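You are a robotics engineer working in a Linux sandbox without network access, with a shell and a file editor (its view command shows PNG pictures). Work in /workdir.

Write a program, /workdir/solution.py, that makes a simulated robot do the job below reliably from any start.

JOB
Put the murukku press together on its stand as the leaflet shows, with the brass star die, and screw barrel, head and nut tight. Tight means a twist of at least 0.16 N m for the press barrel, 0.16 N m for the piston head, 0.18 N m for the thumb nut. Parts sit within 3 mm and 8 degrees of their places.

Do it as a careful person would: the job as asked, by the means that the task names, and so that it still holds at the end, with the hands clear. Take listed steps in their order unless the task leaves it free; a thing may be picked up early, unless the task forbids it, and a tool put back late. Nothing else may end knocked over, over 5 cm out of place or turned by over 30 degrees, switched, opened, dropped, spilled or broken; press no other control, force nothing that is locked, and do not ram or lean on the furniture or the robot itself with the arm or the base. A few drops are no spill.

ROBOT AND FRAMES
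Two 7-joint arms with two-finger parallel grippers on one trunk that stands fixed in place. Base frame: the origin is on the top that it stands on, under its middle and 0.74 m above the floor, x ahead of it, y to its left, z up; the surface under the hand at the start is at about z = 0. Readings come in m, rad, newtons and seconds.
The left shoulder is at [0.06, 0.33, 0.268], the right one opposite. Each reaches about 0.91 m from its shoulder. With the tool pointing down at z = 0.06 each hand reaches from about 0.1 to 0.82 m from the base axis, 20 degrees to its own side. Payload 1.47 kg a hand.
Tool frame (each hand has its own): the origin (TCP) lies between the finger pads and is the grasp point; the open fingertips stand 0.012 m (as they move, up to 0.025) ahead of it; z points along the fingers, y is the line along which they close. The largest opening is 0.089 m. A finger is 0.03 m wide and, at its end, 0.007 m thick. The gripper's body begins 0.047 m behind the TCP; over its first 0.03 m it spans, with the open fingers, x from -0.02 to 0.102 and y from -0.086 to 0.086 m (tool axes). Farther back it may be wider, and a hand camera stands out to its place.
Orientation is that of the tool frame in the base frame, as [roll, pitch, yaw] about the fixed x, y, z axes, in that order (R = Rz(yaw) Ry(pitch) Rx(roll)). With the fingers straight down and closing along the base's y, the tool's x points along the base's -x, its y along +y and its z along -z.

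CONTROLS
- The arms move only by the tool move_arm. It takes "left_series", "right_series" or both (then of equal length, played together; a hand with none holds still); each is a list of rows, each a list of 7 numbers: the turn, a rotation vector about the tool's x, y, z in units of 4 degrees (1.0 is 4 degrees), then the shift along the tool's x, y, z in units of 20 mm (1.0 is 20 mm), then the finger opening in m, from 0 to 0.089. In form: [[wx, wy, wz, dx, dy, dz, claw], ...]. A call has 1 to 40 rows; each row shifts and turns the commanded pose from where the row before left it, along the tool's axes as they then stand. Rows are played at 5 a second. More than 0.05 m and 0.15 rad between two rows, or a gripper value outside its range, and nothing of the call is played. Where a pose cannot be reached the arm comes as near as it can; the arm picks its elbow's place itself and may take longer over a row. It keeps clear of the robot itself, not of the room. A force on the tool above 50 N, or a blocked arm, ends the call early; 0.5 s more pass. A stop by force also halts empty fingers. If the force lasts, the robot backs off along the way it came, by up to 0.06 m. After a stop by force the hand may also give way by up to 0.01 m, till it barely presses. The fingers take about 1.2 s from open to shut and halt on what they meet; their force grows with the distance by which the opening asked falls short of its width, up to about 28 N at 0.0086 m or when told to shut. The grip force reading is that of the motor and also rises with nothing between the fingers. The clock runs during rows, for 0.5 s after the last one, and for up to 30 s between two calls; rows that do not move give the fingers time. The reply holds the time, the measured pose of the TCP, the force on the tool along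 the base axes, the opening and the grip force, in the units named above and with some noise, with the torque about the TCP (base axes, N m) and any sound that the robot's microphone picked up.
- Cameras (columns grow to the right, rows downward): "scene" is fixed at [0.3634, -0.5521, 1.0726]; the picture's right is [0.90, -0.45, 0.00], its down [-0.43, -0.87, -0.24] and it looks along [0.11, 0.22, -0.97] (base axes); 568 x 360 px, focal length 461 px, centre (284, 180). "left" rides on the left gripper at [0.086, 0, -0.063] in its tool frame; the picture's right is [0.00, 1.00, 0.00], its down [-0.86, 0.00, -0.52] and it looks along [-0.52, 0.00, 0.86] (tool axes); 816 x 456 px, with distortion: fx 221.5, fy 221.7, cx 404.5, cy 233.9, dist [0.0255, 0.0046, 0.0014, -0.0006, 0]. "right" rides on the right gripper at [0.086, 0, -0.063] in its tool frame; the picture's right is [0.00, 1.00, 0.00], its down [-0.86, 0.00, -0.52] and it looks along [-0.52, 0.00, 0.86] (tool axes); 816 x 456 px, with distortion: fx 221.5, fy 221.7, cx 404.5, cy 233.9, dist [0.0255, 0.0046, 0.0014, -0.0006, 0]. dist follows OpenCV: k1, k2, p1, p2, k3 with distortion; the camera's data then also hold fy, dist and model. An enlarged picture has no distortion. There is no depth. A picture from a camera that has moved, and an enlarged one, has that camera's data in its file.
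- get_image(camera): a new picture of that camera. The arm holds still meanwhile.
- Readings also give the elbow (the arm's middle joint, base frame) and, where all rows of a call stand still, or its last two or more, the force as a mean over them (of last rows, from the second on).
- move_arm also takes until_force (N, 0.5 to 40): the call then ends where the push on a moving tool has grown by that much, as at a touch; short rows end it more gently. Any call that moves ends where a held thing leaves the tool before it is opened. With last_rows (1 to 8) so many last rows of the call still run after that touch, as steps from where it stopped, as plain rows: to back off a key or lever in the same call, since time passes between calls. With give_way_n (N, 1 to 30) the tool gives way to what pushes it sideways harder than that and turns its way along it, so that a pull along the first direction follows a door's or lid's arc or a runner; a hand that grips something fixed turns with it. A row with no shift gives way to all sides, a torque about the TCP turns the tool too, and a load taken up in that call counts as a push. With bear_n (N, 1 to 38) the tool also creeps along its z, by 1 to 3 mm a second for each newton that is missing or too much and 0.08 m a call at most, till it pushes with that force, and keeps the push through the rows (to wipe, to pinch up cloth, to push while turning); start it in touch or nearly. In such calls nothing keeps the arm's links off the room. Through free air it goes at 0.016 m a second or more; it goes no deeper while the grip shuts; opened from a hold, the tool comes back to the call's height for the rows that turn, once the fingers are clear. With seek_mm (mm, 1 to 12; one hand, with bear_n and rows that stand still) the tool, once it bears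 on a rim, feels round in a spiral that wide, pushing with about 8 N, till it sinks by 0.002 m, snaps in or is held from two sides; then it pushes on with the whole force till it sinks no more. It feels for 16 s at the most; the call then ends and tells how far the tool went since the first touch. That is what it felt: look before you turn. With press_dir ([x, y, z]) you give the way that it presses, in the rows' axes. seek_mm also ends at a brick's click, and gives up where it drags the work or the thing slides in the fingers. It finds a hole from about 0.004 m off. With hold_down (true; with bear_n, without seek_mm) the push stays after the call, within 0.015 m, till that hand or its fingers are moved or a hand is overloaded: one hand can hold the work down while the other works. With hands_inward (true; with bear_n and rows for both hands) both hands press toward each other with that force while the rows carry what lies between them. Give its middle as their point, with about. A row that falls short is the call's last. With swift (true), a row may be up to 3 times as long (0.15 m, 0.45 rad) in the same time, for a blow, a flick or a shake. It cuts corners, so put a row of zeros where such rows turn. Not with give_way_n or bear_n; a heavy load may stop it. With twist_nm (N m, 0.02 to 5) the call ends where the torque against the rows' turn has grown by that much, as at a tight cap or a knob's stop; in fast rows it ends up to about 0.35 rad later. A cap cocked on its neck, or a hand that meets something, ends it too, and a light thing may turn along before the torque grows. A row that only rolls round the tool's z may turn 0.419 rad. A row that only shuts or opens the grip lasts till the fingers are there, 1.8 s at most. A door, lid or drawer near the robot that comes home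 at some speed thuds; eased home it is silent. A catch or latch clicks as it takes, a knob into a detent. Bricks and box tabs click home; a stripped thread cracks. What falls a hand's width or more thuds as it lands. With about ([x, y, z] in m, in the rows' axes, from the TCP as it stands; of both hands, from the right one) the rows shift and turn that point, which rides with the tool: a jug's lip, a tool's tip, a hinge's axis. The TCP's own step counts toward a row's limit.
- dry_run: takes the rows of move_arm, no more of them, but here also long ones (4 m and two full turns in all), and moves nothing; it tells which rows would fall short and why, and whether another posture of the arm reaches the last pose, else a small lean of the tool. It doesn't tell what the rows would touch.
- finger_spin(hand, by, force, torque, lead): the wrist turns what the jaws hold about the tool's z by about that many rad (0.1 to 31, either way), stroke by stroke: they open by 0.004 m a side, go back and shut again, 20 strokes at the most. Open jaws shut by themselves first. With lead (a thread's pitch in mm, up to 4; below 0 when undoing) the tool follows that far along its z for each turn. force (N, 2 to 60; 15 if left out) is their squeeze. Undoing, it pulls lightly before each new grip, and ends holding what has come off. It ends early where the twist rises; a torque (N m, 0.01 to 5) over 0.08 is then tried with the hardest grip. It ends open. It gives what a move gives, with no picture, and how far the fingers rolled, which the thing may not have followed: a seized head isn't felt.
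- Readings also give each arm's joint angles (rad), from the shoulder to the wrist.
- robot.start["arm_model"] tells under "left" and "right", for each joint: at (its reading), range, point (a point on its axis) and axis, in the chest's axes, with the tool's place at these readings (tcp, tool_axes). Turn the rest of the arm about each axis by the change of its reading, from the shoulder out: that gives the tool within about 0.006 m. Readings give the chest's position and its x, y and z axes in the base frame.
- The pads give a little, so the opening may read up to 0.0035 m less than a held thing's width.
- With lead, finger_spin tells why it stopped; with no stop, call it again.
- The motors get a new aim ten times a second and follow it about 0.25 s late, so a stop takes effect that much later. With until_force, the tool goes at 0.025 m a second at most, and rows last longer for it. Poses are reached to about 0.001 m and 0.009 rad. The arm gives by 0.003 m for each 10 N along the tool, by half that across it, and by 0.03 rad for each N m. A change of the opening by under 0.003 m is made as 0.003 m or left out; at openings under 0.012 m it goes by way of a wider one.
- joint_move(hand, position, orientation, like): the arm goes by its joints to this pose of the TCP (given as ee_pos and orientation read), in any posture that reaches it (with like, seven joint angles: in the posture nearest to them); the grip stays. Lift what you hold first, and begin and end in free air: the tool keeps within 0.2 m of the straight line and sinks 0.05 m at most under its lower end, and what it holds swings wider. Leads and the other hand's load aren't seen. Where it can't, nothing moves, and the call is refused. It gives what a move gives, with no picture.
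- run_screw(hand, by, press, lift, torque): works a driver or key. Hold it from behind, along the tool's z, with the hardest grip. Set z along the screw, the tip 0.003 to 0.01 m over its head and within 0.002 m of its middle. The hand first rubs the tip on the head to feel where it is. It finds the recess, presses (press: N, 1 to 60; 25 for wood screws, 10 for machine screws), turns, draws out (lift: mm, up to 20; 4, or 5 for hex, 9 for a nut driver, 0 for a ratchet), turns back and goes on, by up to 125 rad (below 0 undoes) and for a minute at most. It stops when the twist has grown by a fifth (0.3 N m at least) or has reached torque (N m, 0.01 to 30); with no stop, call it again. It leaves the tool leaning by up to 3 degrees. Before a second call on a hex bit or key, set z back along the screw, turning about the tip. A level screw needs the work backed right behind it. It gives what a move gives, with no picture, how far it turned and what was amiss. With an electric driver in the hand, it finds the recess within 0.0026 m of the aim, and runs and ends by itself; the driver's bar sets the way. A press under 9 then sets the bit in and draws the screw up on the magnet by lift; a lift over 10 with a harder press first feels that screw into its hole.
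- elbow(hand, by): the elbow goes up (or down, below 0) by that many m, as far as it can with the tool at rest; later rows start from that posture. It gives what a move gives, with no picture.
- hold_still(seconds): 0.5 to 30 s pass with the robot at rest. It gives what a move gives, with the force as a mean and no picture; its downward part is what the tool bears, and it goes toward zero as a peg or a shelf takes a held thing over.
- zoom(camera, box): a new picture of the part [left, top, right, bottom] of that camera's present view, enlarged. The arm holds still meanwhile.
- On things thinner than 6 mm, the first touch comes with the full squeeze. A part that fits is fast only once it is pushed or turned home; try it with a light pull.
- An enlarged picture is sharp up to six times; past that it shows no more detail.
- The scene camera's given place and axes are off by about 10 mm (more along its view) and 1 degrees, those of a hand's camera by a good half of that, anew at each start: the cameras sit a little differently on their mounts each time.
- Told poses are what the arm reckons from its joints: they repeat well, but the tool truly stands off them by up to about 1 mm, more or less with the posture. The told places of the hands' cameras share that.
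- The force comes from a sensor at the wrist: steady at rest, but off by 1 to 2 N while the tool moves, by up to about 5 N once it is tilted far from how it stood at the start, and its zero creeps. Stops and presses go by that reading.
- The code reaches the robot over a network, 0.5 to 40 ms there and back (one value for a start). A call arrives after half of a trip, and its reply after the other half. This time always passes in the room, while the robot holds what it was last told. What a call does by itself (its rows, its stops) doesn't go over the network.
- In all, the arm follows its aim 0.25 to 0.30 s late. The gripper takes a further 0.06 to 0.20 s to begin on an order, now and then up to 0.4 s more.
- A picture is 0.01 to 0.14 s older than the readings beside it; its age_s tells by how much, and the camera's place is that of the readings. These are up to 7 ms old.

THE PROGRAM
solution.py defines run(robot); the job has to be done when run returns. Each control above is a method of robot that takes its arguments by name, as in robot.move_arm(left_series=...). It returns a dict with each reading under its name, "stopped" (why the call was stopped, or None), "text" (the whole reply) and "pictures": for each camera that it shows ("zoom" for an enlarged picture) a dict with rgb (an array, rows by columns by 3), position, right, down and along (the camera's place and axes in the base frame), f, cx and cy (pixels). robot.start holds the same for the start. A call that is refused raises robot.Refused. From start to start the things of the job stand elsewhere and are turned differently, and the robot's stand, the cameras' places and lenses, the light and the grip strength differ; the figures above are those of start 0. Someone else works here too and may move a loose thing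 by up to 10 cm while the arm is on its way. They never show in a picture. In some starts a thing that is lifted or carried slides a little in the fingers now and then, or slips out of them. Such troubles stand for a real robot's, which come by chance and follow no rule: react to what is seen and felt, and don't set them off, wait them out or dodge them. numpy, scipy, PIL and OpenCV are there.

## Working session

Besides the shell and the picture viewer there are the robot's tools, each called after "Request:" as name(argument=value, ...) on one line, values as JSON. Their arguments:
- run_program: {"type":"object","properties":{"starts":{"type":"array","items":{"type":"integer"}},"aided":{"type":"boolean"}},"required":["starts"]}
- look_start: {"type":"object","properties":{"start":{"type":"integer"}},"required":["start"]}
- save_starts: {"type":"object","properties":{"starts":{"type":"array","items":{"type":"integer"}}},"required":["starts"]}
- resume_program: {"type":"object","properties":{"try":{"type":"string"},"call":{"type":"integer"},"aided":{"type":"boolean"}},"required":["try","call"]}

Start 0 reads:
time: 0.0
left_ee_pos: [0.4632, -0.0059, 0.3296]
left_orientation: [-3.141, 0.002, 3.142]
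left_ft_force: [0.0, 0.0, 0.0]
left_torque: [0.0, 0.0, 0.0]
left_gripper_width: 0.0889
left_gripper_force: 0.0
left_joint angles: [0.496, 0.164, 0.222, 1.555, -0.037, 1.426, -2.423]
left_elbow: [0.1411, 0.2729, 0.5491]
right_ee_pos: [0.3979, -0.4867, 0.2521]
right_orientation: [3.138, -0.002, 3.142]
right_ft_force: [0.0, 0.0, 0.0]
right_torque: [0.0, 0.0, 0.0]
right_gripper_width: 0.0889
right_gripper_force: 0.0
right_joint angles: [-1.293, -0.48, 0.738, 2.3, 0.339, 1.229, 2.409]
right_elbow: [0.066, -0.2229, 0.5461]
chest position: [-0.0001, 0.0001, 0.268]
chest axes: [[1.0, -0.0002, 0.0], [0.0002, 1.0, 0.0], [0.0, 0.0, 1.0]]
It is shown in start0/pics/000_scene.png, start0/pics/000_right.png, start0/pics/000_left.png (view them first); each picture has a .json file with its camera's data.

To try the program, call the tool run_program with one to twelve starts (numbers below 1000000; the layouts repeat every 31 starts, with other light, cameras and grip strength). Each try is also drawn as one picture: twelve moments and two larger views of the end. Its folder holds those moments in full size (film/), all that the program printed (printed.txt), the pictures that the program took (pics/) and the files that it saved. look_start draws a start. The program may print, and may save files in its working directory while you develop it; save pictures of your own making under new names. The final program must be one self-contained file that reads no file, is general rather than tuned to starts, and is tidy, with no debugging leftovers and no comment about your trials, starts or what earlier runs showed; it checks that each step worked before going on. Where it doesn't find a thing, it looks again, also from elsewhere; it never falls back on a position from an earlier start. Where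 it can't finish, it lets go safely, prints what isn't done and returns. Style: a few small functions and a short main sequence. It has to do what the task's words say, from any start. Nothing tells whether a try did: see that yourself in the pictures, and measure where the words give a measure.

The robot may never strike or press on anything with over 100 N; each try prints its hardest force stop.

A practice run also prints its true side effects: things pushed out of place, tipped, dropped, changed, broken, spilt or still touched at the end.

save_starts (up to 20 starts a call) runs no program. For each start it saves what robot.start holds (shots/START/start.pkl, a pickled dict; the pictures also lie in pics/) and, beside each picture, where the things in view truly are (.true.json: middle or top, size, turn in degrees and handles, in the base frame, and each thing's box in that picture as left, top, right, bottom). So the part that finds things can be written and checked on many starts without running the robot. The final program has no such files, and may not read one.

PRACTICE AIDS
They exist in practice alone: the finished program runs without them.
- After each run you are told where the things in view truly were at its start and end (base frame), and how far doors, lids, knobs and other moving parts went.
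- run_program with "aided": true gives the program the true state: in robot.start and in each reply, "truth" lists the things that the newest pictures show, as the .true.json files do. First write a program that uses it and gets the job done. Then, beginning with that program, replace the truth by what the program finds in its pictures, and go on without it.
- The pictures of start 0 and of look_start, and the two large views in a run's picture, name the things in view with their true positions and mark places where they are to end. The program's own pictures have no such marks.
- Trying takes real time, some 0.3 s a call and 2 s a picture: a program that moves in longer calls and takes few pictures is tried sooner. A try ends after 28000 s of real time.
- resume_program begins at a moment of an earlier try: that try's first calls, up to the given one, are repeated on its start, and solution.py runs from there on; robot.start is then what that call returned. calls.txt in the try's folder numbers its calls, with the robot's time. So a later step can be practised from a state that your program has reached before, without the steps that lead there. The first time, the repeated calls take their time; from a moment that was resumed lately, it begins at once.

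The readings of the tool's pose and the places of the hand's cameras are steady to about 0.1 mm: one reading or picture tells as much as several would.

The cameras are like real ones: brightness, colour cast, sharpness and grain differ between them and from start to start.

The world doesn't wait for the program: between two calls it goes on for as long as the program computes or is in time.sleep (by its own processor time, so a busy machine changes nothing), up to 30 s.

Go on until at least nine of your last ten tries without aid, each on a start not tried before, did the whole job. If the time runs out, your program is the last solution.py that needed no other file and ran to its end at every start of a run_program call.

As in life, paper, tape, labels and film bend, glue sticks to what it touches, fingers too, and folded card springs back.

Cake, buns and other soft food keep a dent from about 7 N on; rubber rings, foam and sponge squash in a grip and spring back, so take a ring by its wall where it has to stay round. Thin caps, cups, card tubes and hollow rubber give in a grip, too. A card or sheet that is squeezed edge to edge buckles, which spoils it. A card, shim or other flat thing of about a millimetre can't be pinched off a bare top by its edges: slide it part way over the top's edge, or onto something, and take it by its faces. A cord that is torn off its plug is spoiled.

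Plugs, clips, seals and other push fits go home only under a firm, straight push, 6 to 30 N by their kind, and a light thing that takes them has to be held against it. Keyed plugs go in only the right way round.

```bash
cd /workdir; ls -laR . | head -50; for f in start0/pics/*.json; do echo $f; cat $f; echo; done; nproc; free -g; python3 -c "import numpy, scipy, cv2, PIL; print(numpy.__version__, scipy.__version__, cv2.__version__, PIL.__version__)"; python3 --version; pip list 2>/dev/null
```

```text
.:
total 16
drwxr-xr-x  4 agent agent 4096 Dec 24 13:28 .
drwxr-xr-x 22 root  root  4096 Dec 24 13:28 ..
drwxr-xr-x  2 agent agent 4096 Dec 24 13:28 pics
drwxr-xr-x  3 agent agent 4096 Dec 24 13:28 start0

./pics:
total 8
drwxr-xr-x 2 agent agent 4096 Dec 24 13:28 .
drwxr-xr-x 4 agent agent 4096 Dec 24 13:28 ..

./start0:
total 12
drwxr-xr-x 3 agent agent 4096 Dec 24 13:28 .
drwxr-xr-x 4 agent agent 4096 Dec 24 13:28 ..
drwxr-xr-x 2 agent agent 4096 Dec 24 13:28 pics

./start0/pics:
total 1160
drwxr-xr-x 2 agent agent   4096 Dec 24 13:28 .
drwxr-xr-x 3 agent agent   4096 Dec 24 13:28 ..
-rw-r--r-- 1 agent agent    274 Jan  1  1970 000_left.json
-rw-r--r-- 1 agent agent 458396 Jan  1  1970 000_left.png
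-rw-r--r-- 1 agent agent    273 Jan  1  1970 000_right.json
-rw-r--r-- 1 agent agent 419253 Jan  1  1970 000_right.png
-rw-r--r-- 1 agent agent    196 Jan  1  1970 000_scene.json
-rw-r--r-- 1 agent agent 285127 Jan  1  1970 000_scene.png
start0/pics/000_left.json
{"position": [0.378, -0.0057, 0.3932], "right": [-0.0007, 1.0, -0.0004], "down": [0.8554, 0.0008, 0.5179], "along": [0.5179, 0.0001, -0.8554], "f": 221.5, "cx": 404.5, "cy": 233.9, "fy": 221.7, "dist": [0.0255, 0.0046, 0.0014, -0.0006, 0], "model": "radial", "age_s": 0.027}
start0/pics/000_right.json
{"position": [0.312, -0.4867, 0.3148], "right": [-0.0023, 1.0, 0.0031], "down": [0.8567, 0.0003, 0.5158], "along": [0.5158, 0.0039, -0.8567], "f": 221.5, "cx": 404.5, "cy": 233.9, "fy": 221.7, "dist": [0.0255, 0.0046, 0.0014, -0.0006, 0], "model": "radial", "age_s": 0.033}
start0/pics/000_scene.json
{"position": [0.3634, -0.5521, 1.0726], "right": [0.8954, -0.4453, 0.0], "down": [-0.432, -0.8685, -0.2432], "along": [0.1083, 0.2178, -0.97], "f": 461.3, "cx": 284.0, "cy": 180.0, "age_s": 0.046}
2
               total        used        free      shared  buff/cache   available
Mem:               3           0           3           0           0           3
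Swap:              0           0           0
2.3.5 1.16.1 4.12.0 12.3.0
Python 3.13.15
```

View /workdir/start0/pics/000_scene.png

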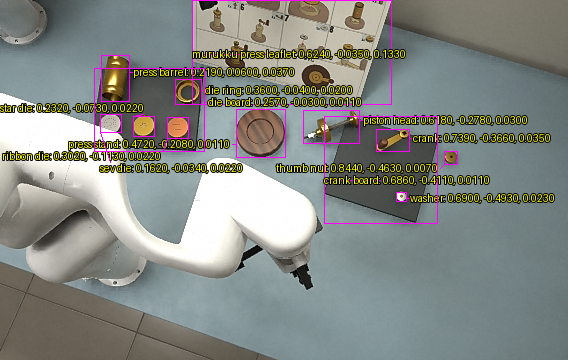

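View /workdir/start0/pics/000_right.png

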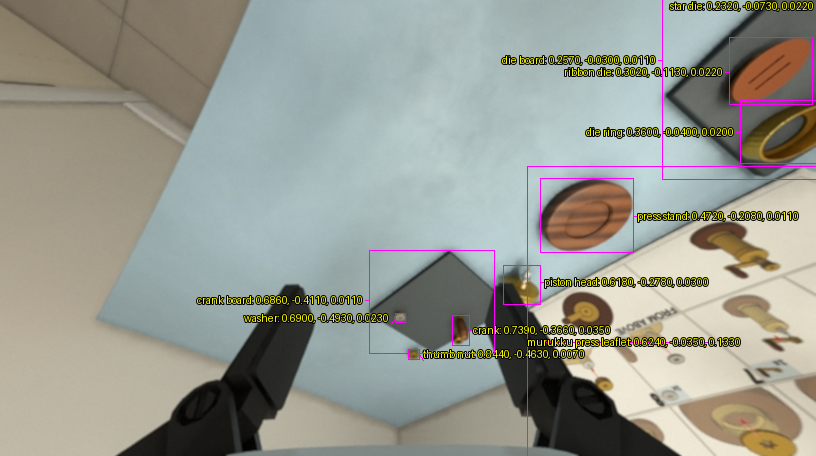

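View /workdir/start0/pics/000_left.png

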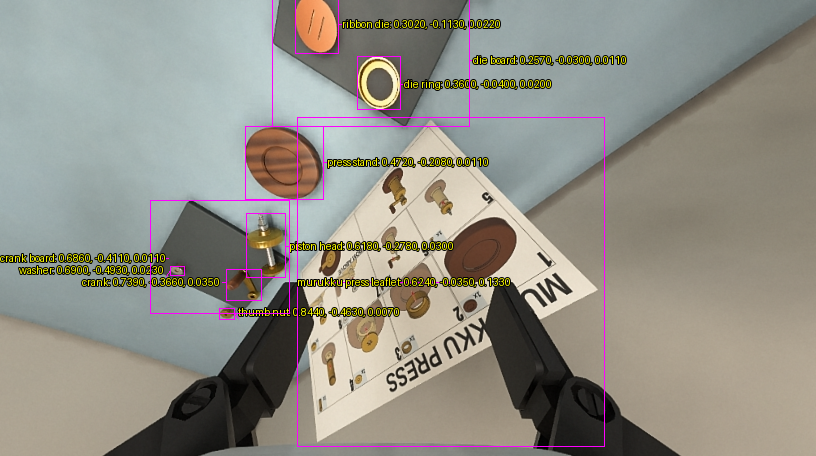

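Request:
save_starts(starts=[0,1,2,3,4,5,6,7,8,9,10,11,12,13,14,15,16,17,18,19])

```text
shots/0: start.pkl, pics/000_scene.true.json, pics/000_right.true.json, pics/000_left.true.json
shots/1: start.pkl, pics/000_scene.true.json, pics/000_right.true.json, pics/000_left.true.json
shots/2: start.pkl, pics/000_scene.true.json, pics/000_right.true.json, pics/000_left.true.json
shots/3: start.pkl, pics/000_scene.true.json, pics/000_right.true.json, pics/000_left.true.json
shots/4: start.pkl, pics/000_scene.true.json, pics/000_right.true.json, pics/000_left.true.json
shots/5: start.pkl, pics/000_scene.true.json, pics/000_right.true.json, pics/000_left.true.json
shots/6: start.pkl, pics/000_scene.true.json, pics/000_right.true.json, pics/000_left.true.json
shots/7: start.pkl, pics/000_scene.true.json, pics/000_right.true.json, pics/000_left.true.json
shots/8: start.pkl, pics/000_scene.true.json, pics/000_right.true.json, pics/000_left.true.json
shots/9: start.pkl, pics/000_scene.true.json, pics/000_right.true.json, pics/000_left.true.json
shots/10: start.pkl, pics/000_scene.true.json, pics/000_right.true.json, pics/000_left.true.json
shots/11: start.pkl, pics/000_scene.true.json, pics/000_right.true.json, pics/000_left.true.json
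shots/12: start.pkl, pics/000_scene.true.json, pics/000_right.true.json, pics/000_left.true.json
shots/13: start.pkl, pics/000_scene.true.json, pics/000_right.true.json, pics/000_left.true.json
shots/14: start.pkl, pics/000_scene.true.json, pics/000_right.true.json, pics/000_left.true.json
shots/15: start.pkl, pics/000_scene.true.json, pics/000_right.true.json, pics/000_left.true.json
shots/16: start.pkl, pics/000_scene.true.json, pics/000_right.true.json, pics/000_left.true.json
shots/17: start.pkl, pics/000_scene.true.json, pics/000_right.true.json, pics/000_left.true.json
shots/18: start.pkl, pics/000_scene.true.json, pics/000_right.true.json, pics/000_left.true.json
shots/19: start.pkl, pics/000_scene.true.json, pics/000_right.true.json, pics/000_left.true.json
```

Request:
look_start(start=1)

```text
time: 0.0
left_ee_pos: [0.3926, 0.4392, 0.3467]
left_orientation: [3.142, 0.0, -3.14]
left_ft_force: [0.0, 0.0, 0.0]
left_torque: [0.0, 0.0, 0.0]
left_gripper_width: 0.0888
left_gripper_force: 0.0
left_joint angles: [-0.88, -0.487, 0.426, 2.114, 0.195, 1.478, 2.627]
left_elbow: [0.0159, 0.2431, 0.549]
right_ee_pos: [0.4626, -0.0006, 0.3027]
right_orientation: [-3.14, -0.002, -3.141]
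right_ft_force: [0.0, 0.0, 0.0]
right_torque: [0.0, 0.0, 0.0]
right_gripper_width: 0.0888
right_gripper_force: 0.0
right_joint angles: [0.463, 0.145, 0.244, 1.655, -0.035, 1.347, -2.431]
right_elbow: [0.138, -0.2771, 0.5511]
chest position: [-0.0, -0.0, 0.268]
chest axes: [[1.0, 0.0004, 0.0], [-0.0004, 1.0, 0.0], [0.0, 0.0, 1.0]]
pictures: runs/002_start1/pics/000_scene.png, runs/002_start1/pics/000_right.png, runs/002_start1/pics/000_left.png
```

Request:
save_starts(starts=[20,21,22,23,24,25,26,27,28,29,30])

```text
shots/20: start.pkl, pics/000_scene.true.json, pics/000_right.true.json, pics/000_left.true.json
shots/21: start.pkl, pics/000_scene.true.json, pics/000_right.true.json, pics/000_left.true.json
shots/22: start.pkl, pics/000_scene.true.json, pics/000_right.true.json, pics/000_left.true.json
shots/23: start.pkl, pics/000_scene.true.json, pics/000_right.true.json, pics/000_left.true.json
shots/24: start.pkl, pics/000_scene.true.json, pics/000_right.true.json, pics/000_left.true.json
shots/25: start.pkl, pics/000_scene.true.json, pics/000_right.true.json, pics/000_left.true.json
shots/26: start.pkl, pics/000_scene.true.json, pics/000_right.true.json, pics/000_left.true.json
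shots/27: start.pkl, pics/000_scene.true.json, pics/000_right.true.json, pics/000_left.true.json
shots/28: start.pkl, pics/000_scene.true.json, pics/000_right.true.json, pics/000_left.true.json
shots/29: start.pkl, pics/000_scene.true.json, pics/000_right.true.json, pics/000_left.true.json
shots/30: start.pkl, pics/000_scene.true.json, pics/000_right.true.json, pics/000_left.true.json
```

```bash
cd /workdir; ls shots/0 shots/0/pics; cat shots/0/pics/000_scene.true.json; echo; python3 -c "
import pickle
d=pickle.load(open('shots/0/start.pkl','rb'))
for k,v in d.items():
    if k=='pictures':
        for c,p in v.items(): print(c,{a:(b if a!='rgb' else b.shape) for a,b in p.items()})
    else: print(k,':',v)
"
```

```text
shots/0:
pics
start.pkl

shots/0/pics:
000_left.json
000_left.png
000_left.true.json
000_right.json
000_right.png
000_right.true.json
000_scene.json
000_scene.png
000_scene.true.json
{"time_s": 0.0, "things": [{"name": "press stand", "centre": [0.472, -0.208, 0.011], "size": [0.116, 0.116, 0.022], "yaw": -84.0, "tilt": 0, "foot_top_z": [0.0, 0.022], "box": [236, 109, 285, 157]}, {"name": "die ring", "centre": [0.36, -0.04, 0.02], "size": [0.058, 0.058, 0.016], "yaw": -50.0, "tilt": 0, "foot_top_z": [0.012, 0.028], "box": [175, 79, 201, 104]}, {"name": "star die", "centre": [0.232, -0.073, 0.022], "size": [0.049, 0.049, 0.002], "yaw": -30.0, "tilt": 0, "foot_top_z": [0.021, 0.024], "box": [133, 116, 154, 136]}, {"name": "crank", "centre": [0.739, -0.366, 0.035], "size": [0.083, 0.021, 0.046], "yaw": -178.0, "tilt": 0, "foot_top_z": [0.012, 0.058], "box": [376, 129, 409, 151]}, {"name": "washer", "centre": [0.69, -0.493, 0.023], "size": [0.022, 0.021, 0.003], "yaw": -45.0, "tilt": 0, "foot_top_z": [0.021, 0.024], "box": [396, 192, 406, 201]}, {"name": "press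 barrel", "centre": [0.219, 0.06, 0.037], "size": [0.05, 0.05, 0.095], "yaw": 29.0, "tilt": 90, "foot_top_z": [0.012, 0.062], "box": [101, 55, 129, 101]}, {"name": "piston head", "centre": [0.618, -0.278, 0.03], "size": [0.058, 0.058, 0.131], "yaw": 85.0, "tilt": 93, "foot_top_z": [-0.006, 0.067], "box": [303, 110, 359, 143]}, {"name": "thumb nut", "centre": [0.844, -0.463, 0.007], "size": [0.028, 0.028, 0.014], "yaw": -20.0, "tilt": 0, "foot_top_z": [0.0, 0.014], "box": [444, 151, 457, 164]}, {"name": "murukku press leaflet", "centre": [0.624, -0.035, 0.133], "size": [0.42, 0.193, 0.265], "yaw": -42.0, "tilt": 0, "foot_top_z": [0.0, 0.265], "box": [192, 0, 391, 104]}, {"name": "ribbon die", "centre": [0.302, -0.113, 0.022], "size": [0.049, 0.049, 0.002], "yaw": -30.0, "tilt": 0, "foot_top_z": [0.021, 0.024], "box": [167, 117, 188, 138]}, {"name": "die board", "centre": [0.257, -0.03, 0.011], "size": [0.25, 0.2, 0.021], "yaw": -30.0, "tilt": 0, "foot_top_z": [0.0, 0.021], "box": [94, 68, 204, 151]}, {"name": "crank board", "centre": [0.686, -0.411, 0.011], "size": [0.22, 0.2, 0.021], "yaw": -45.0, "tilt": 0, "foot_top_z": [0.0, 0.021], "box": [324, 116, 437, 223]}, {"name": "sev die", "centre": [0.162, -0.034, 0.022], "size": [0.049, 0.049, 0.002], "yaw": -30.0, "tilt": 0, "foot_top_z": [0.021, 0.024], "box": [100, 114, 121, 132]}]}
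stopped : None
text : time: 0.0
left_ee_pos: [0.4632, -0.0059, 0.3296]
left_orientation: [-3.141, 0.002, 3.142]
left_ft_force: [0.0, 0.0, 0.0]
left_torque: [0.0, 0.0, 0.0]
left_gripper_width: 0.0889
left_gripper_force: 0.0
left_joint angles: [0.496, 0.164, 0.222, 1.555, -0.037, 1.426, -2.423]
left_elbow: [0.1411, 0.2729, 0.5491]
right_ee_pos: [0.3979, -0.4867, 0.2521]
right_orientation: [3.138, -0.002, 3.142]
right_ft_force: [0.0, 0.0, 0.0]
right_torque: [0.0, 0.0, 0.0]
right_gripper_width: 0.0889
right_gripper_force: 0.0
right_joint angles: [-1.293, -0.48, 0.738, 2.3, 0.339, 1.229, 2.409]
right_elbow: [0.066, -0.2229, 0.5461]
chest position: [-0.0001, 0.0001, 0.268]
chest axes: [[1.0, -0.0002, 0.0], [0.0002, 1.0, 0.0], [0.0, 0.0, 1.0]]
time : 0.0
left_ee_pos : [0.4632, -0.0059, 0.3296]
left_orientation : [-3.141, 0.002, 3.142]
left_ft_force : [0.0, 0.0, 0.0]
left_torque : [0.0, 0.0, 0.0]
left_gripper_width : 0.0889
left_gripper_force : 0.0
left_joint angles : [0.496, 0.164, 0.222, 1.555, -0.037, 1.426, -2.423]
left_elbow : [0.1411, 0.2729, 0.5491]
right_ee_pos : [0.3979, -0.4867, 0.2521]
right_orientation : [3.138, -0.002, 3.142]
right_ft_force : [0.0, 0.0, 0.0]
right_torque : [0.0, 0.0, 0.0]
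right_gripper_width : 0.0889
right_gripper_force : 0.0
right_joint angles : [-1.293, -0.48, 0.738, 2.3, 0.339, 1.229, 2.409]
right_elbow : [0.066, -0.2229, 0.5461]
chest position : [-0.0001, 0.0001, 0.268]
chest axes : [[1.0, -0.0002, 0.0], [0.0002, 1.0, 0.0], [0.0, 0.0, 1.0]]
scene {'position': array([ 0.3634, -0.5521,  1.0726]), 'right': array([ 0.8954, -0.4453,  0.    ]), 'down': array([-0.432 , -0.8685, -0.2432]), 'along': array([ 0.1083,  0.2178, -0.97  ]), 'f': 461.3, 'cx': 284.0, 'cy': 180.0, 'age_s': 0.046, 'rgb': (360, 568, 3)}
right {'position': array([ 0.312 , -0.4867,  0.3148]), 'right': array([-0.0023,  1.    ,  0.0031]), 'down': array([8.567e-01, 3.000e-04, 5.158e-01]), 'along': array([ 0.5158,  0.0039, -0.8567]), 'f': 221.5, 'cx': 404.5, 'cy': 233.9, 'fy': 221.7, 'dist': array([ 0.0255,  0.0046,  0.0014, -0.0006,  0.    ]), 'model': 'radial', 'age_s': 0.033, 'rgb': (456, 816, 3)}
left {'position': array([ 0.378 , -0.0057,  0.3932]), 'right': array([-7.e-04,  1.e+00, -4.e-04]), 'down': array([8.554e-01, 8.000e-04, 5.179e-01]), 'along': array([ 5.179e-01,  1.000e-04, -8.554e-01]), 'f': 221.5, 'cx': 404.5, 'cy': 233.9, 'fy': 221.7, 'dist': array([ 0.0255,  0.0046,  0.0014, -0.0006,  0.    ]), 'model': 'radial', 'age_s': 0.027, 'rgb': (456, 816, 3)}
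arm_model : {'left': {'at': [0.49602, 0.16319, 0.22201, 1.55544, -0.03683, 1.42576, -2.42164], 'range': [[-3.05433, 3.05433], [-2.02458, 2.05949], [-3.05433, 3.05433], [-0.05236, 3.15905], [-3.05433, 3.05433], [-1.65806, 3.10669], [-3.05433, 3.05433]], 'point': [[0.06, 0.33, 0.0], [0.06, 0.33, 0.0], [0.1019, 0.3073, 0.2891], [0.1408, 0.2731, 0.2808], [0.4058, 0.0443, 0.3084], [0.4058, 0.0443, 0.3084], [0.463, -0.0059, 0.2115]], 'axis': [[0.0, 0.0, -1.0], [0.476, 0.8795, 0.0], [-0.1429, 0.0774, -0.9867], [0.6554, 0.7545, -0.0358], [-0.7438, 0.6529, 0.1433], [0.6598, 0.7515, 0.0006], [-0.0014, 0.0004, 1.0]], 'slides': [False, False, False, False, False, False, False], 'tcp': [0.4632, -0.0059, 0.0617], 'tool_axes': [[-1.0, 0.0006, -0.0014], [0.0006, 1.0, -0.0004], [0.0014, -0.0004, -1.0]]}, 'right': {'at': [-1.29416, -0.47962, 0.73845, 2.30104, 0.33807, 1.22941, 2.40786], 'range': [[-3.05433, 3.05433], [-2.02458, 2.05949], [-3.05433, 3.05433], [-0.05236, 3.15905], [-3.05433, 3.05433], [-1.65806, 3.10669], [-3.05433, 3.05433]], 'point': [[0.06, -0.33, 0.0], [0.06, -0.33, 0.0], [0.0231, -0.1999, 0.26], [0.0665, -0.2234, 0.2779], [0.3417, -0.4365, 0.2312], [0.3417, -0.4365, 0.2312], [0.3981, -0.487, 0.1339]], 'axis': [[0.0, 0.0, 1.0], [0.962, 0.2731, 0.0], [-0.126, 0.4439, 0.8872], [0.5483, 0.7764, -0.3106], [0.7, -0.6294, -0.3375], [0.6691, 0.7432, 0.0018], [-0.001, 0.0033, -1.0]], 'slides': [False, False, False, False, False, False, False], 'tcp': [0.3979, -0.4865, -0.0159], 'tool_axes': [[-1.0, -0.0009, 0.001], [-0.0009, 1.0, 0.0033], [-0.001, 0.0033, -1.0]]}}
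```

```bash
cd /workdir; mkdir -p dev; cat > dev/tab.py <<'E'
import json,pickle,numpy as np
for s in range(31):
    d=pickle.load(open(f'shots/{s}/start.pkl','rb'))
    T={}
    for c in ['scene','left','right']:
        for t in json.load(open(f'shots/{s}/pics/000_{c}.true.json'))['things']: T[t['name']]=t
    print('==',s,'L',d['left_ee_pos'],'R',d['right_ee_pos'],'cam',d['pictures']['scene']['position'] if 'pictures' in d else d['scene']['position'])
    for n in sorted(T):
        t=T[n]; print('   %-22s'%n,t['centre'],t['size'],t['yaw'],t['tilt'],t['foot_top_z'])
E
python3 dev/tab.py > dev/tab.txt; head -84 dev/tab.txt; python3 - <<'E'
from PIL import Image
for k in range(4):
    im=Image.new('RGB',(568*3,360*3))
    for i in range(9):
        s=k*9+i
        if s>30: break
        im.paste(Image.open(f'/workdir/shots/{s}/pics/000_scene.png'),((i%3)*568,(i//3)*360))
    im.save(f'/workdir/dev/m{k}.png')
E
```

```text
== 0 L [0.4632, -0.0059, 0.3296] R [0.3979, -0.4867, 0.2521] cam [ 0.3634 -0.5521  1.0726]
   crank                  [0.739, -0.366, 0.035] [0.083, 0.021, 0.046] -178.0 0 [0.012, 0.058]
   crank board            [0.686, -0.411, 0.011] [0.22, 0.2, 0.021] -45.0 0 [0.0, 0.021]
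   die board              [0.257, -0.03, 0.011] [0.25, 0.2, 0.021] -30.0 0 [0.0, 0.021]
   die ring               [0.36, -0.04, 0.02] [0.058, 0.058, 0.016] -50.0 0 [0.012, 0.028]
   murukku press leaflet  [0.624, -0.035, 0.133] [0.42, 0.193, 0.265] -42.0 0 [0.0, 0.265]
   piston head            [0.618, -0.278, 0.03] [0.058, 0.058, 0.131] 85.0 93 [-0.006, 0.067]
   press barrel           [0.219, 0.06, 0.037] [0.05, 0.05, 0.095] 29.0 90 [0.012, 0.062]
   press stand            [0.472, -0.208, 0.011] [0.116, 0.116, 0.022] -84.0 0 [0.0, 0.022]
   ribbon die             [0.302, -0.113, 0.022] [0.049, 0.049, 0.002] -30.0 0 [0.021, 0.024]
   sev die                [0.162, -0.034, 0.022] [0.049, 0.049, 0.002] -30.0 0 [0.021, 0.024]
   star die               [0.232, -0.073, 0.022] [0.049, 0.049, 0.002] -30.0 0 [0.021, 0.024]
   thumb nut              [0.844, -0.463, 0.007] [0.028, 0.028, 0.014] -20.0 0 [0.0, 0.014]
   washer                 [0.69, -0.493, 0.023] [0.022, 0.021, 0.003] -45.0 0 [0.021, 0.024]
== 1 L [0.3926, 0.4392, 0.3467] R [0.4626, -0.0006, 0.3027] cam [0.3614 0.9809 0.6409]
   crank                  [0.177, 0.003, 0.035] [0.083, 0.021, 0.046] -127.0 0 [0.012, 0.058]
   crank board            [0.209, -0.086, 0.011] [0.22, 0.2, 0.021] -137.0 0 [0.0, 0.021]
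   die board              [0.619, 0.311, 0.011] [0.25, 0.2, 0.021] -133.0 0 [0.0, 0.021]
   die ring               [0.612, 0.237, 0.02] [0.058, 0.058, 0.016] -133.0 0 [0.012, 0.028]
   murukku press leaflet  [0.569, -0.046, 0.133] [0.42, 0.193, 0.265] -135.0 0 [0.0, 0.265]
   piston head            [0.208, -0.097, 0.04] [0.058, 0.058, 0.131] 42.0 84 [0.004, 0.076]
   press barrel           [0.721, 0.255, 0.034] [0.05, 0.05, 0.095] -73.0 78 [0.0, 0.069]
   press stand            [0.342, 0.236, 0.011] [0.116, 0.116, 0.022] 3.0 0 [0.0, 0.022]
   ribbon die             [0.528, 0.286, 0.022] [0.049, 0.049, 0.002] -133.0 0 [0.021, 0.024]
   sev die                [0.637, 0.404, 0.022] [0.049, 0.049, 0.002] -133.0 0 [0.021, 0.024]
   star die               [0.583, 0.345, 0.022] [0.049, 0.049, 0.002] -133.0 0 [0.021, 0.024]
   thumb nut              [0.119, -0.163, 0.013] [0.028, 0.028, 0.014] -55.0 60 [-0.005, 0.031]
   washer                 [0.127, -0.087, 0.023] [0.022, 0.021, 0.003] -137.0 0 [0.021, 0.024]
== 2 L [0.4566, 0.077, 0.2495] R [0.2649, -0.6736, 0.2831] cam [-0.1805  0.0374  1.1593]
   crank                  [0.241, -0.268, 0.035] [0.083, 0.021, 0.046] 167.0 0 [0.012, 0.058]
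   die board              [0.286, 0.35, 0.011] [0.25, 0.2, 0.021] -87.0 0 [0.0, 0.021]
   die ring               [0.325, 0.302, 0.02] [0.058, 0.058, 0.016] 24.0 0 [0.012, 0.028]
   murukku press leaflet  [0.534, -0.014, 0.133] [0.42, 0.193, 0.265] -91.0 0 [0.0, 0.265]
   piston head            [0.371, -0.266, 0.04] [0.058, 0.058, 0.131] -105.0 84 [0.004, 0.076]
   press barrel           [0.349, 0.43, 0.037] [0.05, 0.05, 0.095] -86.0 90 [0.012, 0.062]
   press stand            [0.173, -0.045, 0.011] [0.116, 0.116, 0.022] 48.0 0 [0.0, 0.022]
   ribbon die             [0.24, 0.267, 0.022] [0.049, 0.049, 0.002] -87.0 0 [0.021, 0.024]
   star die               [0.236, 0.347, 0.022] [0.049, 0.049, 0.002] -87.0 0 [0.021, 0.024]
   thumb nut              [0.307, -0.182, 0.019] [0.028, 0.028, 0.014] 168.0 0 [0.012, 0.026]
   washer                 [0.26, -0.34, 0.023] [0.022, 0.021, 0.003] -90.0 0 [0.021, 0.024]
== 3 L [0.3887, 0.3475, 0.3255] R [0.3887, -0.046, 0.277] cam [0.0068 0.8507 0.8598]
   crank                  [0.32, -0.065, 0.035] [0.083, 0.021, 0.046] 167.0 0 [0.012, 0.058]
   crank board            [0.314, -0.07, 0.011] [0.22, 0.2, 0.021] -105.0 0 [0.0, 0.021]
   die board              [0.365, 0.47, 0.011] [0.25, 0.2, 0.021] -90.0 0 [0.0, 0.021]
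   die ring               [0.457, 0.6, 0.016] [0.058, 0.058, 0.016] -116.0 18 [0.0, 0.033]
   murukku press leaflet  [0.58, 0.221, 0.133] [0.42, 0.193, 0.265] -90.0 0 [0.0, 0.265]
   piston head            [0.346, -0.183, 0.038] [0.058, 0.058, 0.131] -122.0 74 [-0.012, 0.088]
   press barrel           [0.39, 0.484, 0.037] [0.05, 0.05, 0.095] 56.0 90 [0.012, 0.062]
   press stand            [0.329, 0.222, 0.011] [0.116, 0.116, 0.022] -137.0 0 [0.0, 0.022]
   ribbon die             [0.315, 0.39, 0.022] [0.049, 0.049, 0.002] -90.0 0 [0.021, 0.024]
   sev die                [0.315, 0.55, 0.022] [0.049, 0.049, 0.002] -90.0 0 [0.021, 0.024]
   star die               [0.315, 0.47, 0.022] [0.049, 0.049, 0.002] -90.0 0 [0.021, 0.024]
   thumb nut              [0.317, -0.274, 0.007] [0.028, 0.028, 0.014] -52.0 0 [0.0, 0.014]
   washer                 [0.245, -0.113, 0.023] [0.022, 0.021, 0.003] -105.0 0 [0.021, 0.024]
== 4 L [0.4552, 0.0829, 0.2527] R [0.3811, -0.2627, 0.3061] cam [-0.1615  0.0066  1.0254]
   crank                  [0.245, -0.198, 0.035] [0.083, 0.021, 0.046] 75.0 0 [0.012, 0.058]
   crank board            [0.295, -0.281, 0.011] [0.22, 0.2, 0.021] -91.0 0 [0.0, 0.021]
   die board              [0.267, 0.339, 0.011] [0.25, 0.2, 0.021] -94.0 0 [0.0, 0.021]
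   die ring               [0.304, 0.222, 0.02] [0.058, 0.058, 0.016] 103.0 0 [0.012, 0.028]
   murukku press leaflet  [0.542, 0.029, 0.133] [0.42, 0.193, 0.265] -93.0 0 [0.0, 0.265]
   piston head            [0.317, -0.304, 0.04] [0.058, 0.058, 0.131] 148.0 84 [0.004, 0.076]
   press barrel           [0.297, 0.42, 0.037] [0.05, 0.05, 0.095] -82.0 90 [0.012, 0.062]
   press stand            [0.188, 0.013, 0.011] [0.116, 0.116, 0.022] 161.0 0 [0.0, 0.022]
   ribbon die             [0.212, 0.263, 0.022] [0.049, 0.049, 0.002] -94.0 0 [0.021, 0.024]
   star die               [0.217, 0.343, 0.022] [0.049, 0.049, 0.002] -94.0 0 [0.021, 0.024]
   thumb nut              [0.309, -0.402, 0.01] [0.028, 0.028, 0.014] -40.0 33 [-0.006, 0.026]
   washer                 [0.239, -0.34, 0.023] [0.022, 0.021, 0.003] -91.0 0 [0.021, 0.024]
== 5 L [0.4624, -0.0104, 0.3256] R [0.1986, -0.7058, 0.3042] cam [0.0319 0.8227 0.452 ]
   crank                  [0.337, -0.444, 0.035] [0.083, 0.021, 0.046] 127.0 0 [0.012, 0.058]
   die board              [0.311, 0.243, 0.011] [0.25, 0.2, 0.021] -86.0 0 [0.0, 0.021]
   die ring               [0.409, 0.215, 0.02] [0.058, 0.058, 0.016] -117.0 0 [0.012, 0.028]
   murukku press leaflet  [0.525, -0.117, 0.133] [0.42, 0.193, 0.265] -92.0 0 [0.0, 0.265]
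   piston head            [0.263, -0.289, 0.04] [0.058, 0.058, 0.131] 18.0 84 [0.004, 0.076]
   press barrel           [0.337, 0.347, 0.037] [0.05, 0.05, 0.095] -119.0 90 [0.012, 0.062]
   press stand            [0.277, -0.088, 0.011] [0.116, 0.116, 0.022] 77.0 0 [0.0, 0.022]
   ribbon die             [0.266, 0.16, 0.022] [0.049, 0.049, 0.002] -86.0 0 [0.021, 0.024]
   star die               [0.261, 0.24, 0.022] [0.049, 0.049, 0.002] -86.0 0 [0.021, 0.024]
   thumb nut              [0.315, -0.53, 0.007] [0.028, 0.028, 0.014] 41.0 0 [0.0, 0.014]
   washer                 [0.212, -0.432, 0.023] [0.022, 0.021, 0.003] -90.0 0 [0.021, 0.024]
== 6 L [0.454, -0.0891, 0.2953] R [0.3336, -0.4032, 0.3486] cam [ 0.2029 -0.7256  1.3343]
   crank                  [0.64, -0.312, 0.01] [0.083, 0.021, 0.046] -151.0 88 [-0.001, 0.022]
   die board              [0.247, -0.015, 0.011] [0.25, 0.2, 0.021] -47.0 0 [0.0, 0.021]
   die ring               [0.321, -0.028, 0.02] [0.058, 0.058, 0.016] -47.0 0 [0.012, 0.028]
   murukku press leaflet  [0.577, -0.011, 0.133] [0.42, 0.193, 0.265] -46.0 0 [0.0, 0.265]
```

View /workdir/dev/m0.png

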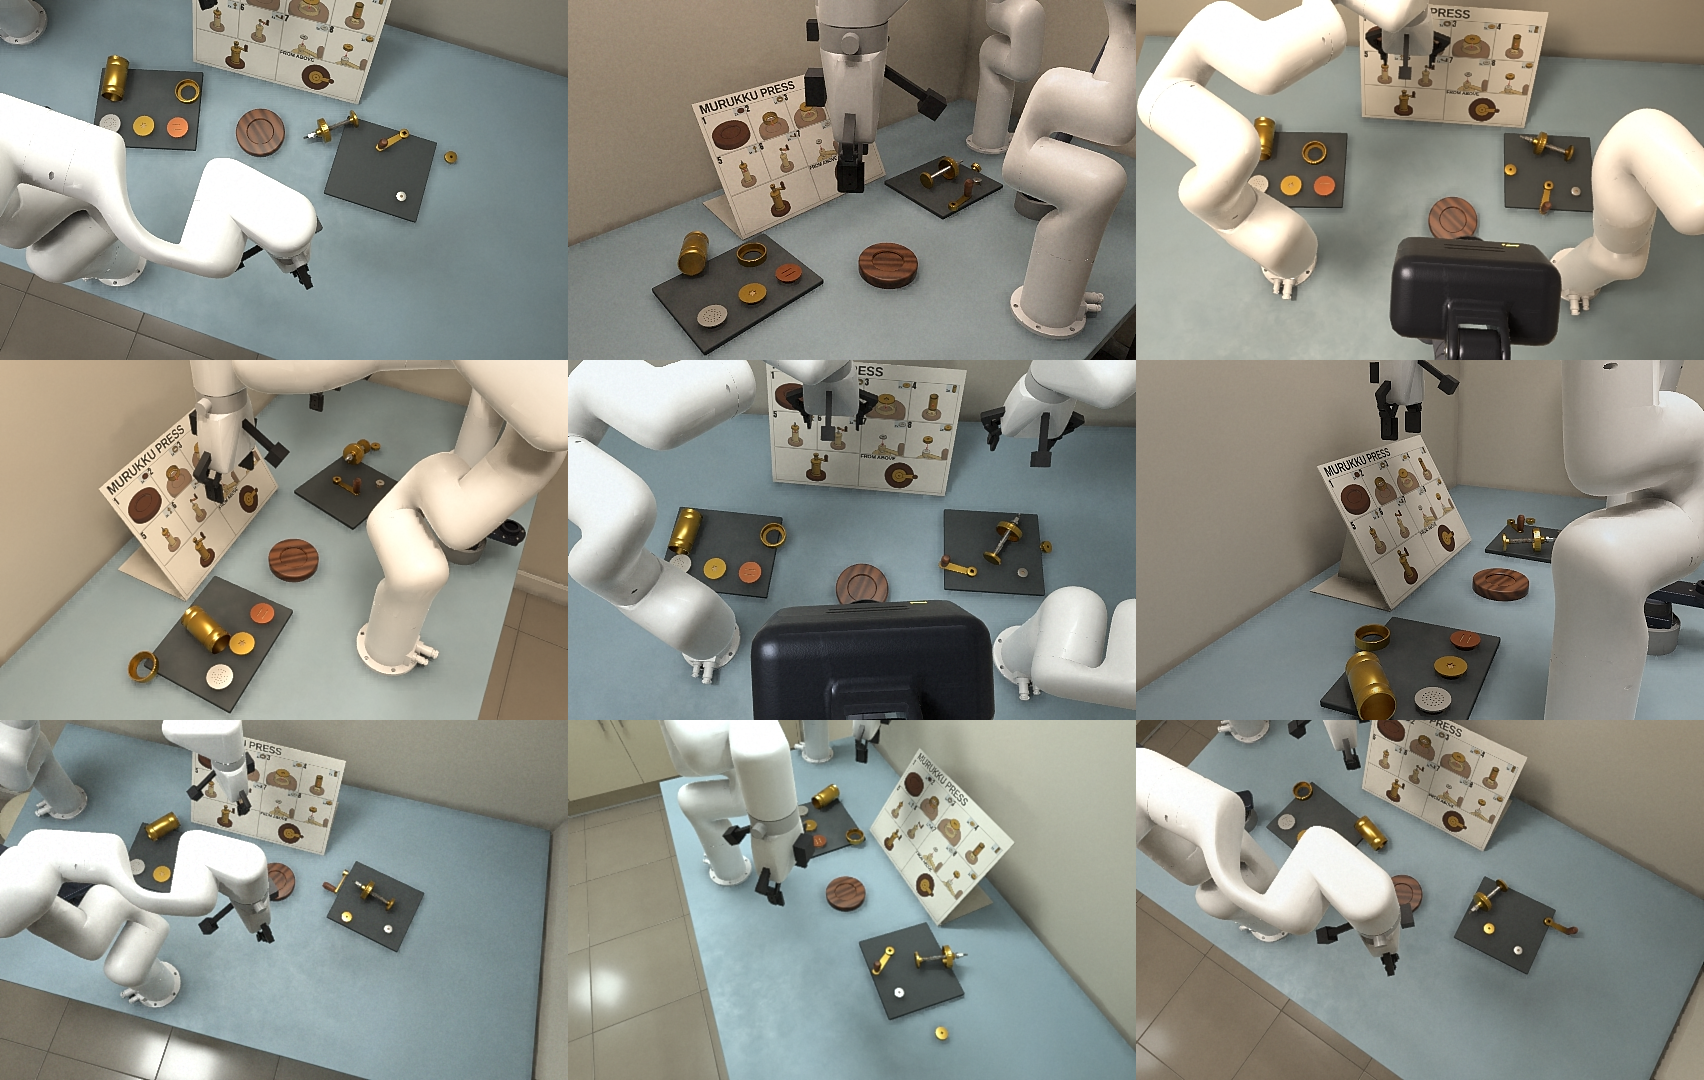

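View /workdir/dev/m1.png

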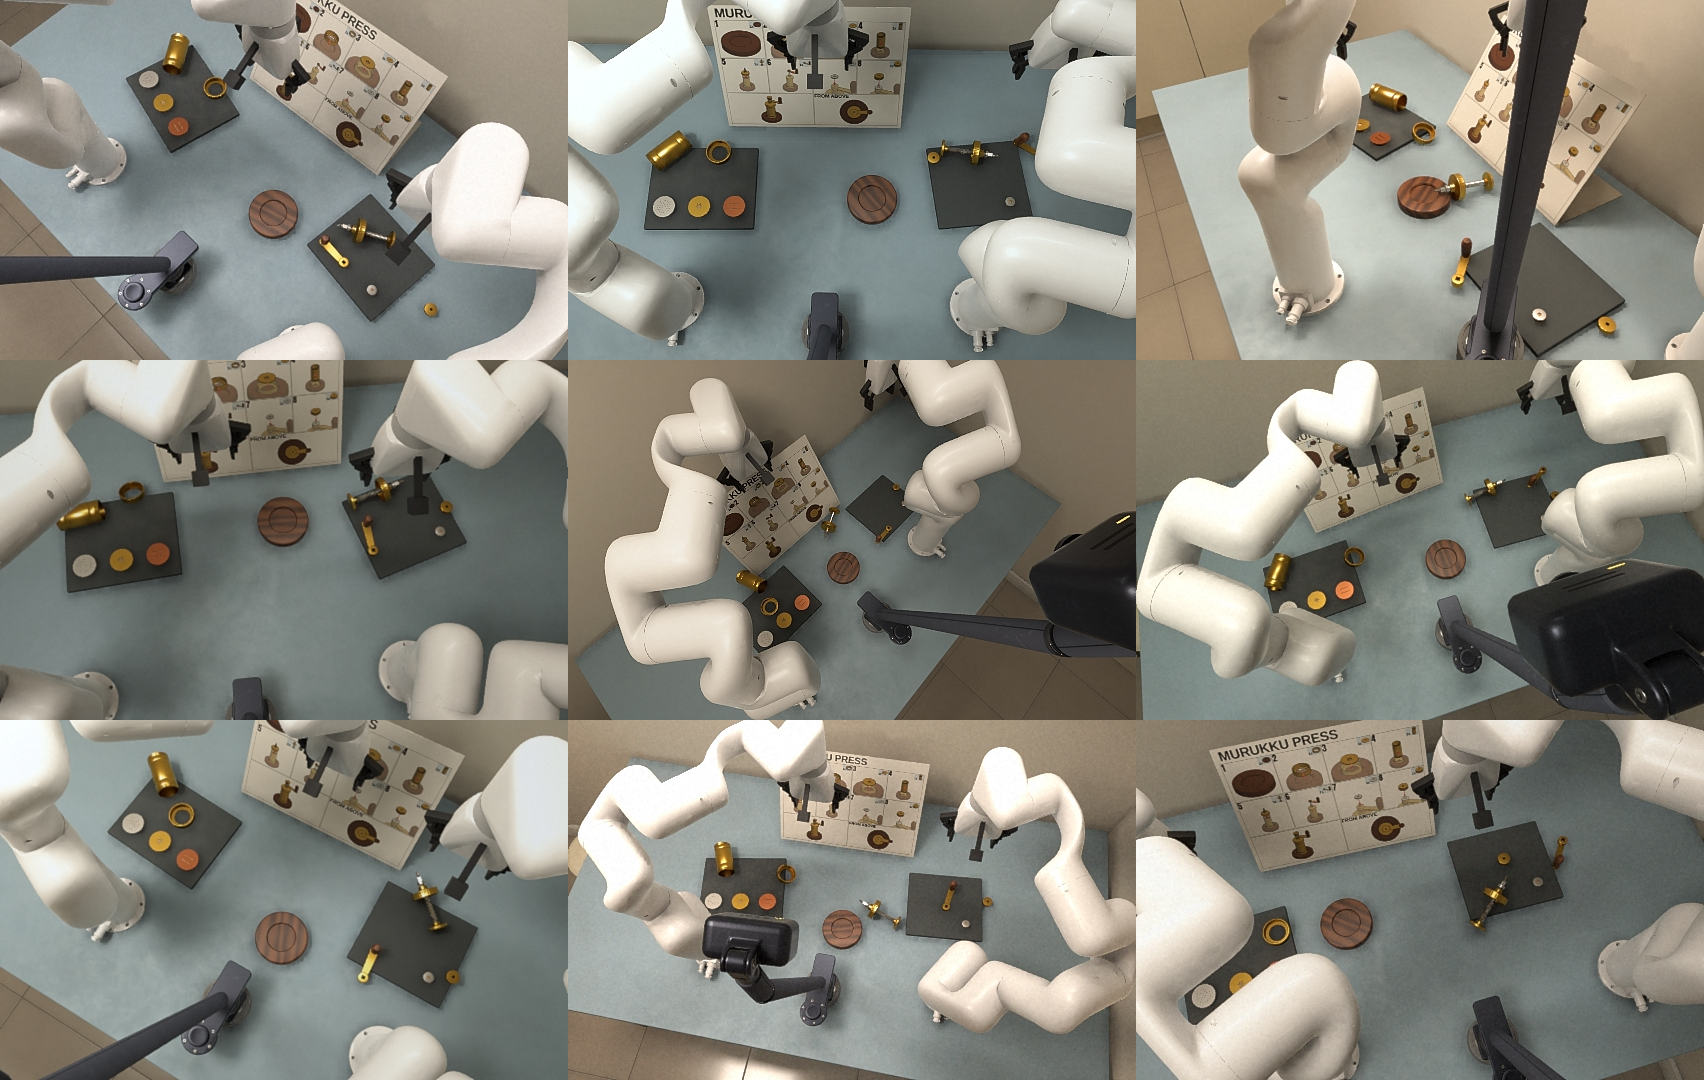

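```bash
cd /workdir; cat > dev/tab2.py <<'E'
import json,pickle,numpy as np
names=['press stand','die ring','star die','press barrel','piston head','crank','washer','thumb nut','murukku press leaflet']
for s in range(31):
    T={}
    for c in ['scene','left','right']:
        for t in json.load(open(f'shots/{s}/pics/000_{c}.true.json'))['things']: T[t['name']]=t
    o='%2d '%s
    for n in names:
        if n in T:
            t=T[n]; c=t['centre']
            if n in('press stand','star die','washer'): o+='|%4d %4d'%(c[0]*1000,c[1]*1000)
            elif n.startswith('mur'): o+='|%4d %4d y%4d'%(c[0]*1000,c[1]*1000,t['yaw'])
            else: o+='|%4d %4d %2d t%3d'%(c[0]*1000,c[1]*1000,c[2]*1000,t['tilt'])
        else: o+='| ?'
    print(o)
print(names)
E
python3 dev/tab2.py; grep -h -o '\] \[[0-9., ]*\] ' dev/tab.txt | sort | uniq -c
```

```text
 0 | 472 -208| 360  -40 20 t  0| 232  -73| 219   60 37 t 90| 618 -278 30 t 93| 739 -366 35 t  0| 690 -493| 844 -463  7 t  0| 624  -35 y -42
 1 | 342  236| 612  237 20 t  0| 583  345| 721  255 34 t 78| 208  -97 40 t 84| 177    3 35 t  0| 127  -87| 119 -163 13 t 60| 569  -46 y-135
 2 | 173  -45| 325  302 20 t  0| 236  347| 349  430 37 t 90| 371 -266 40 t 84| 241 -268 35 t  0| 260 -340| 307 -182 19 t  0| 534  -14 y -91
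 3 | 329  222| 457  600 16 t 18| 315  470| 390  484 37 t 90| 346 -183 38 t 74| 320  -65 35 t  0| 245 -113| 317 -274  7 t  0| 580  221 y -90
 4 | 188   13| 304  222 20 t  0| 217  343| 297  420 37 t 90| 317 -304 40 t 84| 245 -198 35 t  0| 239 -340| 309 -402 10 t 33| 542   29 y -93
 5 | 277  -88| 409  215 20 t  0| 261  240| 337  347 37 t 90| 263 -289 40 t 84| 337 -444 35 t  0| 212 -432| 315 -530  7 t  0| 525 -117 y -92
 6 | 485 -232| 321  -28 20 t  0| 211  -50| 278   82 37 t 90| 697 -409 40 t 84| 640 -312 10 t 88| 683 -519| 602 -431 19 t  0| 577  -11 y -46
 7 | 424 -292| 371  -70 20 t  0| 211  -79| 212   60 37 t 90| 729 -413 40 t 84| 593 -463 35 t  0| 656 -532| 774 -586  7 t  0| 616  -87 y -44
 8 | 431 -338| 201   46 20 t  0| 190 -110| 379 -144 34 t101| 653 -407 40 t 84| 834 -521 31 t 11| 705 -559| 644 -486 19 t  0| 597  -44 y -42
 9 | 248  -73| 390  264 20 t  0| 271  329| 386  402 37 t 90| 352 -260 40 t 84| 275 -236 35 t  0| 267 -353| 325 -476  7 t  0| 582   22 y -88
10 | 298  -96| 405  268 20 t  0| 270  299| 400  380 37 t 90| 409 -322 40 t 84| 433 -478 30 t 11| 295 -413| 400 -241 19 t  0| 578   45 y -90
11 | 330  184| 549  240 18 t 21| 540  403| 662  366 37 t 90| 364  108 28 t 83| 156   71 35 t  0|  85  -71| 100 -181  7 t  0| 535  -17 y-137
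12 | 413 -102| 515  237 17 t 20| 354  259| 462  346 37 t 90| 453 -319 40 t 84| 355 -291 35 t  0| 352 -450| 408 -475 19 t  0| 641  -42 y -89
13 | 202  -45| 283  224 20 t  0| 215  220| 390  211 33 t100| 354 -128 28 t 84| 183 -237 35 t  0| ?| 280 -423 19 t  0| 496  -18 y -91
14 | 200  -46| 285  203 18 t 21| 193  331| 300  414 37 t 90| 363 -229 38 t 74| 366 -402 35 t  0| 228 -364| 292 -432  7 t  0| 518   97 y -84
15 | 176  -30| 311  315 20 t  0| 232  324| 373  405 37 t 90| 399 -266 40 t 84| 218 -222 35 t  0| 254 -343| 280 -387 19 t  0| 539   25 y -89
16 | 182  -19| 321  182 19 t 25| 208  293| 327  374 37 t 90| 249 -114 28 t 84| 336 -310 35 t  0| 261 -367| 347 -424  7 t  0| 547   24 y -89
17 | 325  230| 346  382 20 t  0| 253  475| 350  559 37 t 90| 276  -91 38 t 74| 358 -289 23 t  0| 297 -209| 373 -154 19 t  0| 590  181 y -93
18 | 296  214| 459  483 20 t  0| 310  473| 435  567 37 t 90| 440  -29 38 t 74| 305  -53 35 t  0| 299 -189| 368 -242 19 t  0| 587  158 y -91
19 | 484 -339| 357 -128 20 t  0| 219 -142| 251  -19 37 t 90| 836 -492 30 t 93| 565 -473 35 t  0| 704 -543| 713 -464 19 t  0| 667 -104 y -46
20 | 314  121| 515  338 20 t  0| 519  425| 629  342 37 t 90| 264  -68 40 t 84| 130  -84 35 t  0|  81  -66| 127 -183 19 t  0| 534  -10 y-135
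21 | 410 -227| 313  -47 20 t  0| 173  -11| 273   99 37 t 90| 534 -374 40 t 84| 727 -477 35 t  0| 630 -490| 692 -379 19 t  0| 584  -29 y -46
22 | 191  -25| 355  268 20 t  0| 206  276| 290  379 37 t 90| 327 -220 30 t 93| ?| ?| 186 -321 19 t  0| 494  -61 y -91
23 | 175  -19| 314  272 20 t  0| 232  311| 348  426 37 t 90| 325 -303 40 t 84| 250 -219 35 t  0| 241 -341| 315 -398 12 t 47| 536  -40 y -86
24 | 401  203| 450  405 18 t 21| 365  536| 512  590 37 t 90| 405 -203 30 t 93| 337 -202 31 t 12| 322 -130| 376 -123 19 t  0| 634  274 y -91
25 | 190  -44| 314  228 20 t  0| 248  351| 357  420 37 t 90| 383 -278 38 t 74| 238 -173 39 t 27| 236 -340| 318 -377 19 t  0| 529   19 y -91
26 | 410 -198| 372  -72 20 t  0| 222  -51| 340   17 37 t 90| 668 -389 40 t 84| 755 -470 35 t  0| 665 -507| 616 -322 13 t 59| 653  -65 y -44
27 | 448 -182| 319   43 20 t  0| 231  -33| 243  105 37 t 90| 736 -342 40 t 84| 591 -401 35 t  0| 700 -497| 769 -469 19 t  0| 579   31 y -45
28 | 416 -150| 297    3 20 t  0| 152   39| 265  115 37 t 90| 591 -251 40 t 84| 741 -429 23 t  0| 636 -410| 645 -331 19 t  0| 570   46 y -44
29 | 477 -246| 402  -16 18 t 22| 230    0| 297  135 37 t 90| 708 -376 40 t 84| 656 -312 35 t  0| 711 -483| 822 -398 19 t  0| 676  -51 y -47
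30 | 464 -219| 357   85 20 t  0| 240   -1| 293  148 37 t 90| 668 -334 40 t 84| 597 -377 35 t  0| 655 -462| 767 -417 19 t  0| 647  -32 y -45
['press stand', 'die ring', 'star die', 'press barrel', 'piston head', 'crank', 'washer', 'thumb nut', 'murukku press leaflet']
     29 ] [0.022, 0.021, 0.003] 
     31 ] [0.028, 0.028, 0.014] 
     78 ] [0.049, 0.049, 0.002] 
     31 ] [0.05, 0.05, 0.095] 
     31 ] [0.058, 0.058, 0.016] 
     31 ] [0.058, 0.058, 0.131] 
     30 ] [0.083, 0.021, 0.046] 
     31 ] [0.116, 0.116, 0.022] 
     26 ] [0.22, 0.2, 0.021] 
     28 ] [0.25, 0.2, 0.021] 
     31 ] [0.42, 0.193, 0.265] 
```

```bash
cd /workdir; cat > solution.py <<'E'
import numpy as np
from PIL import Image
def run(robot):
    print([m for m in dir(robot) if not m.startswith('_')])
    for i,b in enumerate([[120,70,320,240],[130,90,230,160],[200,80,300,150],[150,130,250,200],[215,110,315,180],[170,170,320,240],[90,230,260,340],[320,150,440,220]]):
        r=robot.zoom(camera='scene',box=b)
        p=r['pictures']['zoom']
        print({k:(v if k!='rgb' else v.shape) for k,v in p.items()})
    print(r['text'])
    print(r.keys())
    print(r.get('truth'))
E
```

```text
(no output)
```

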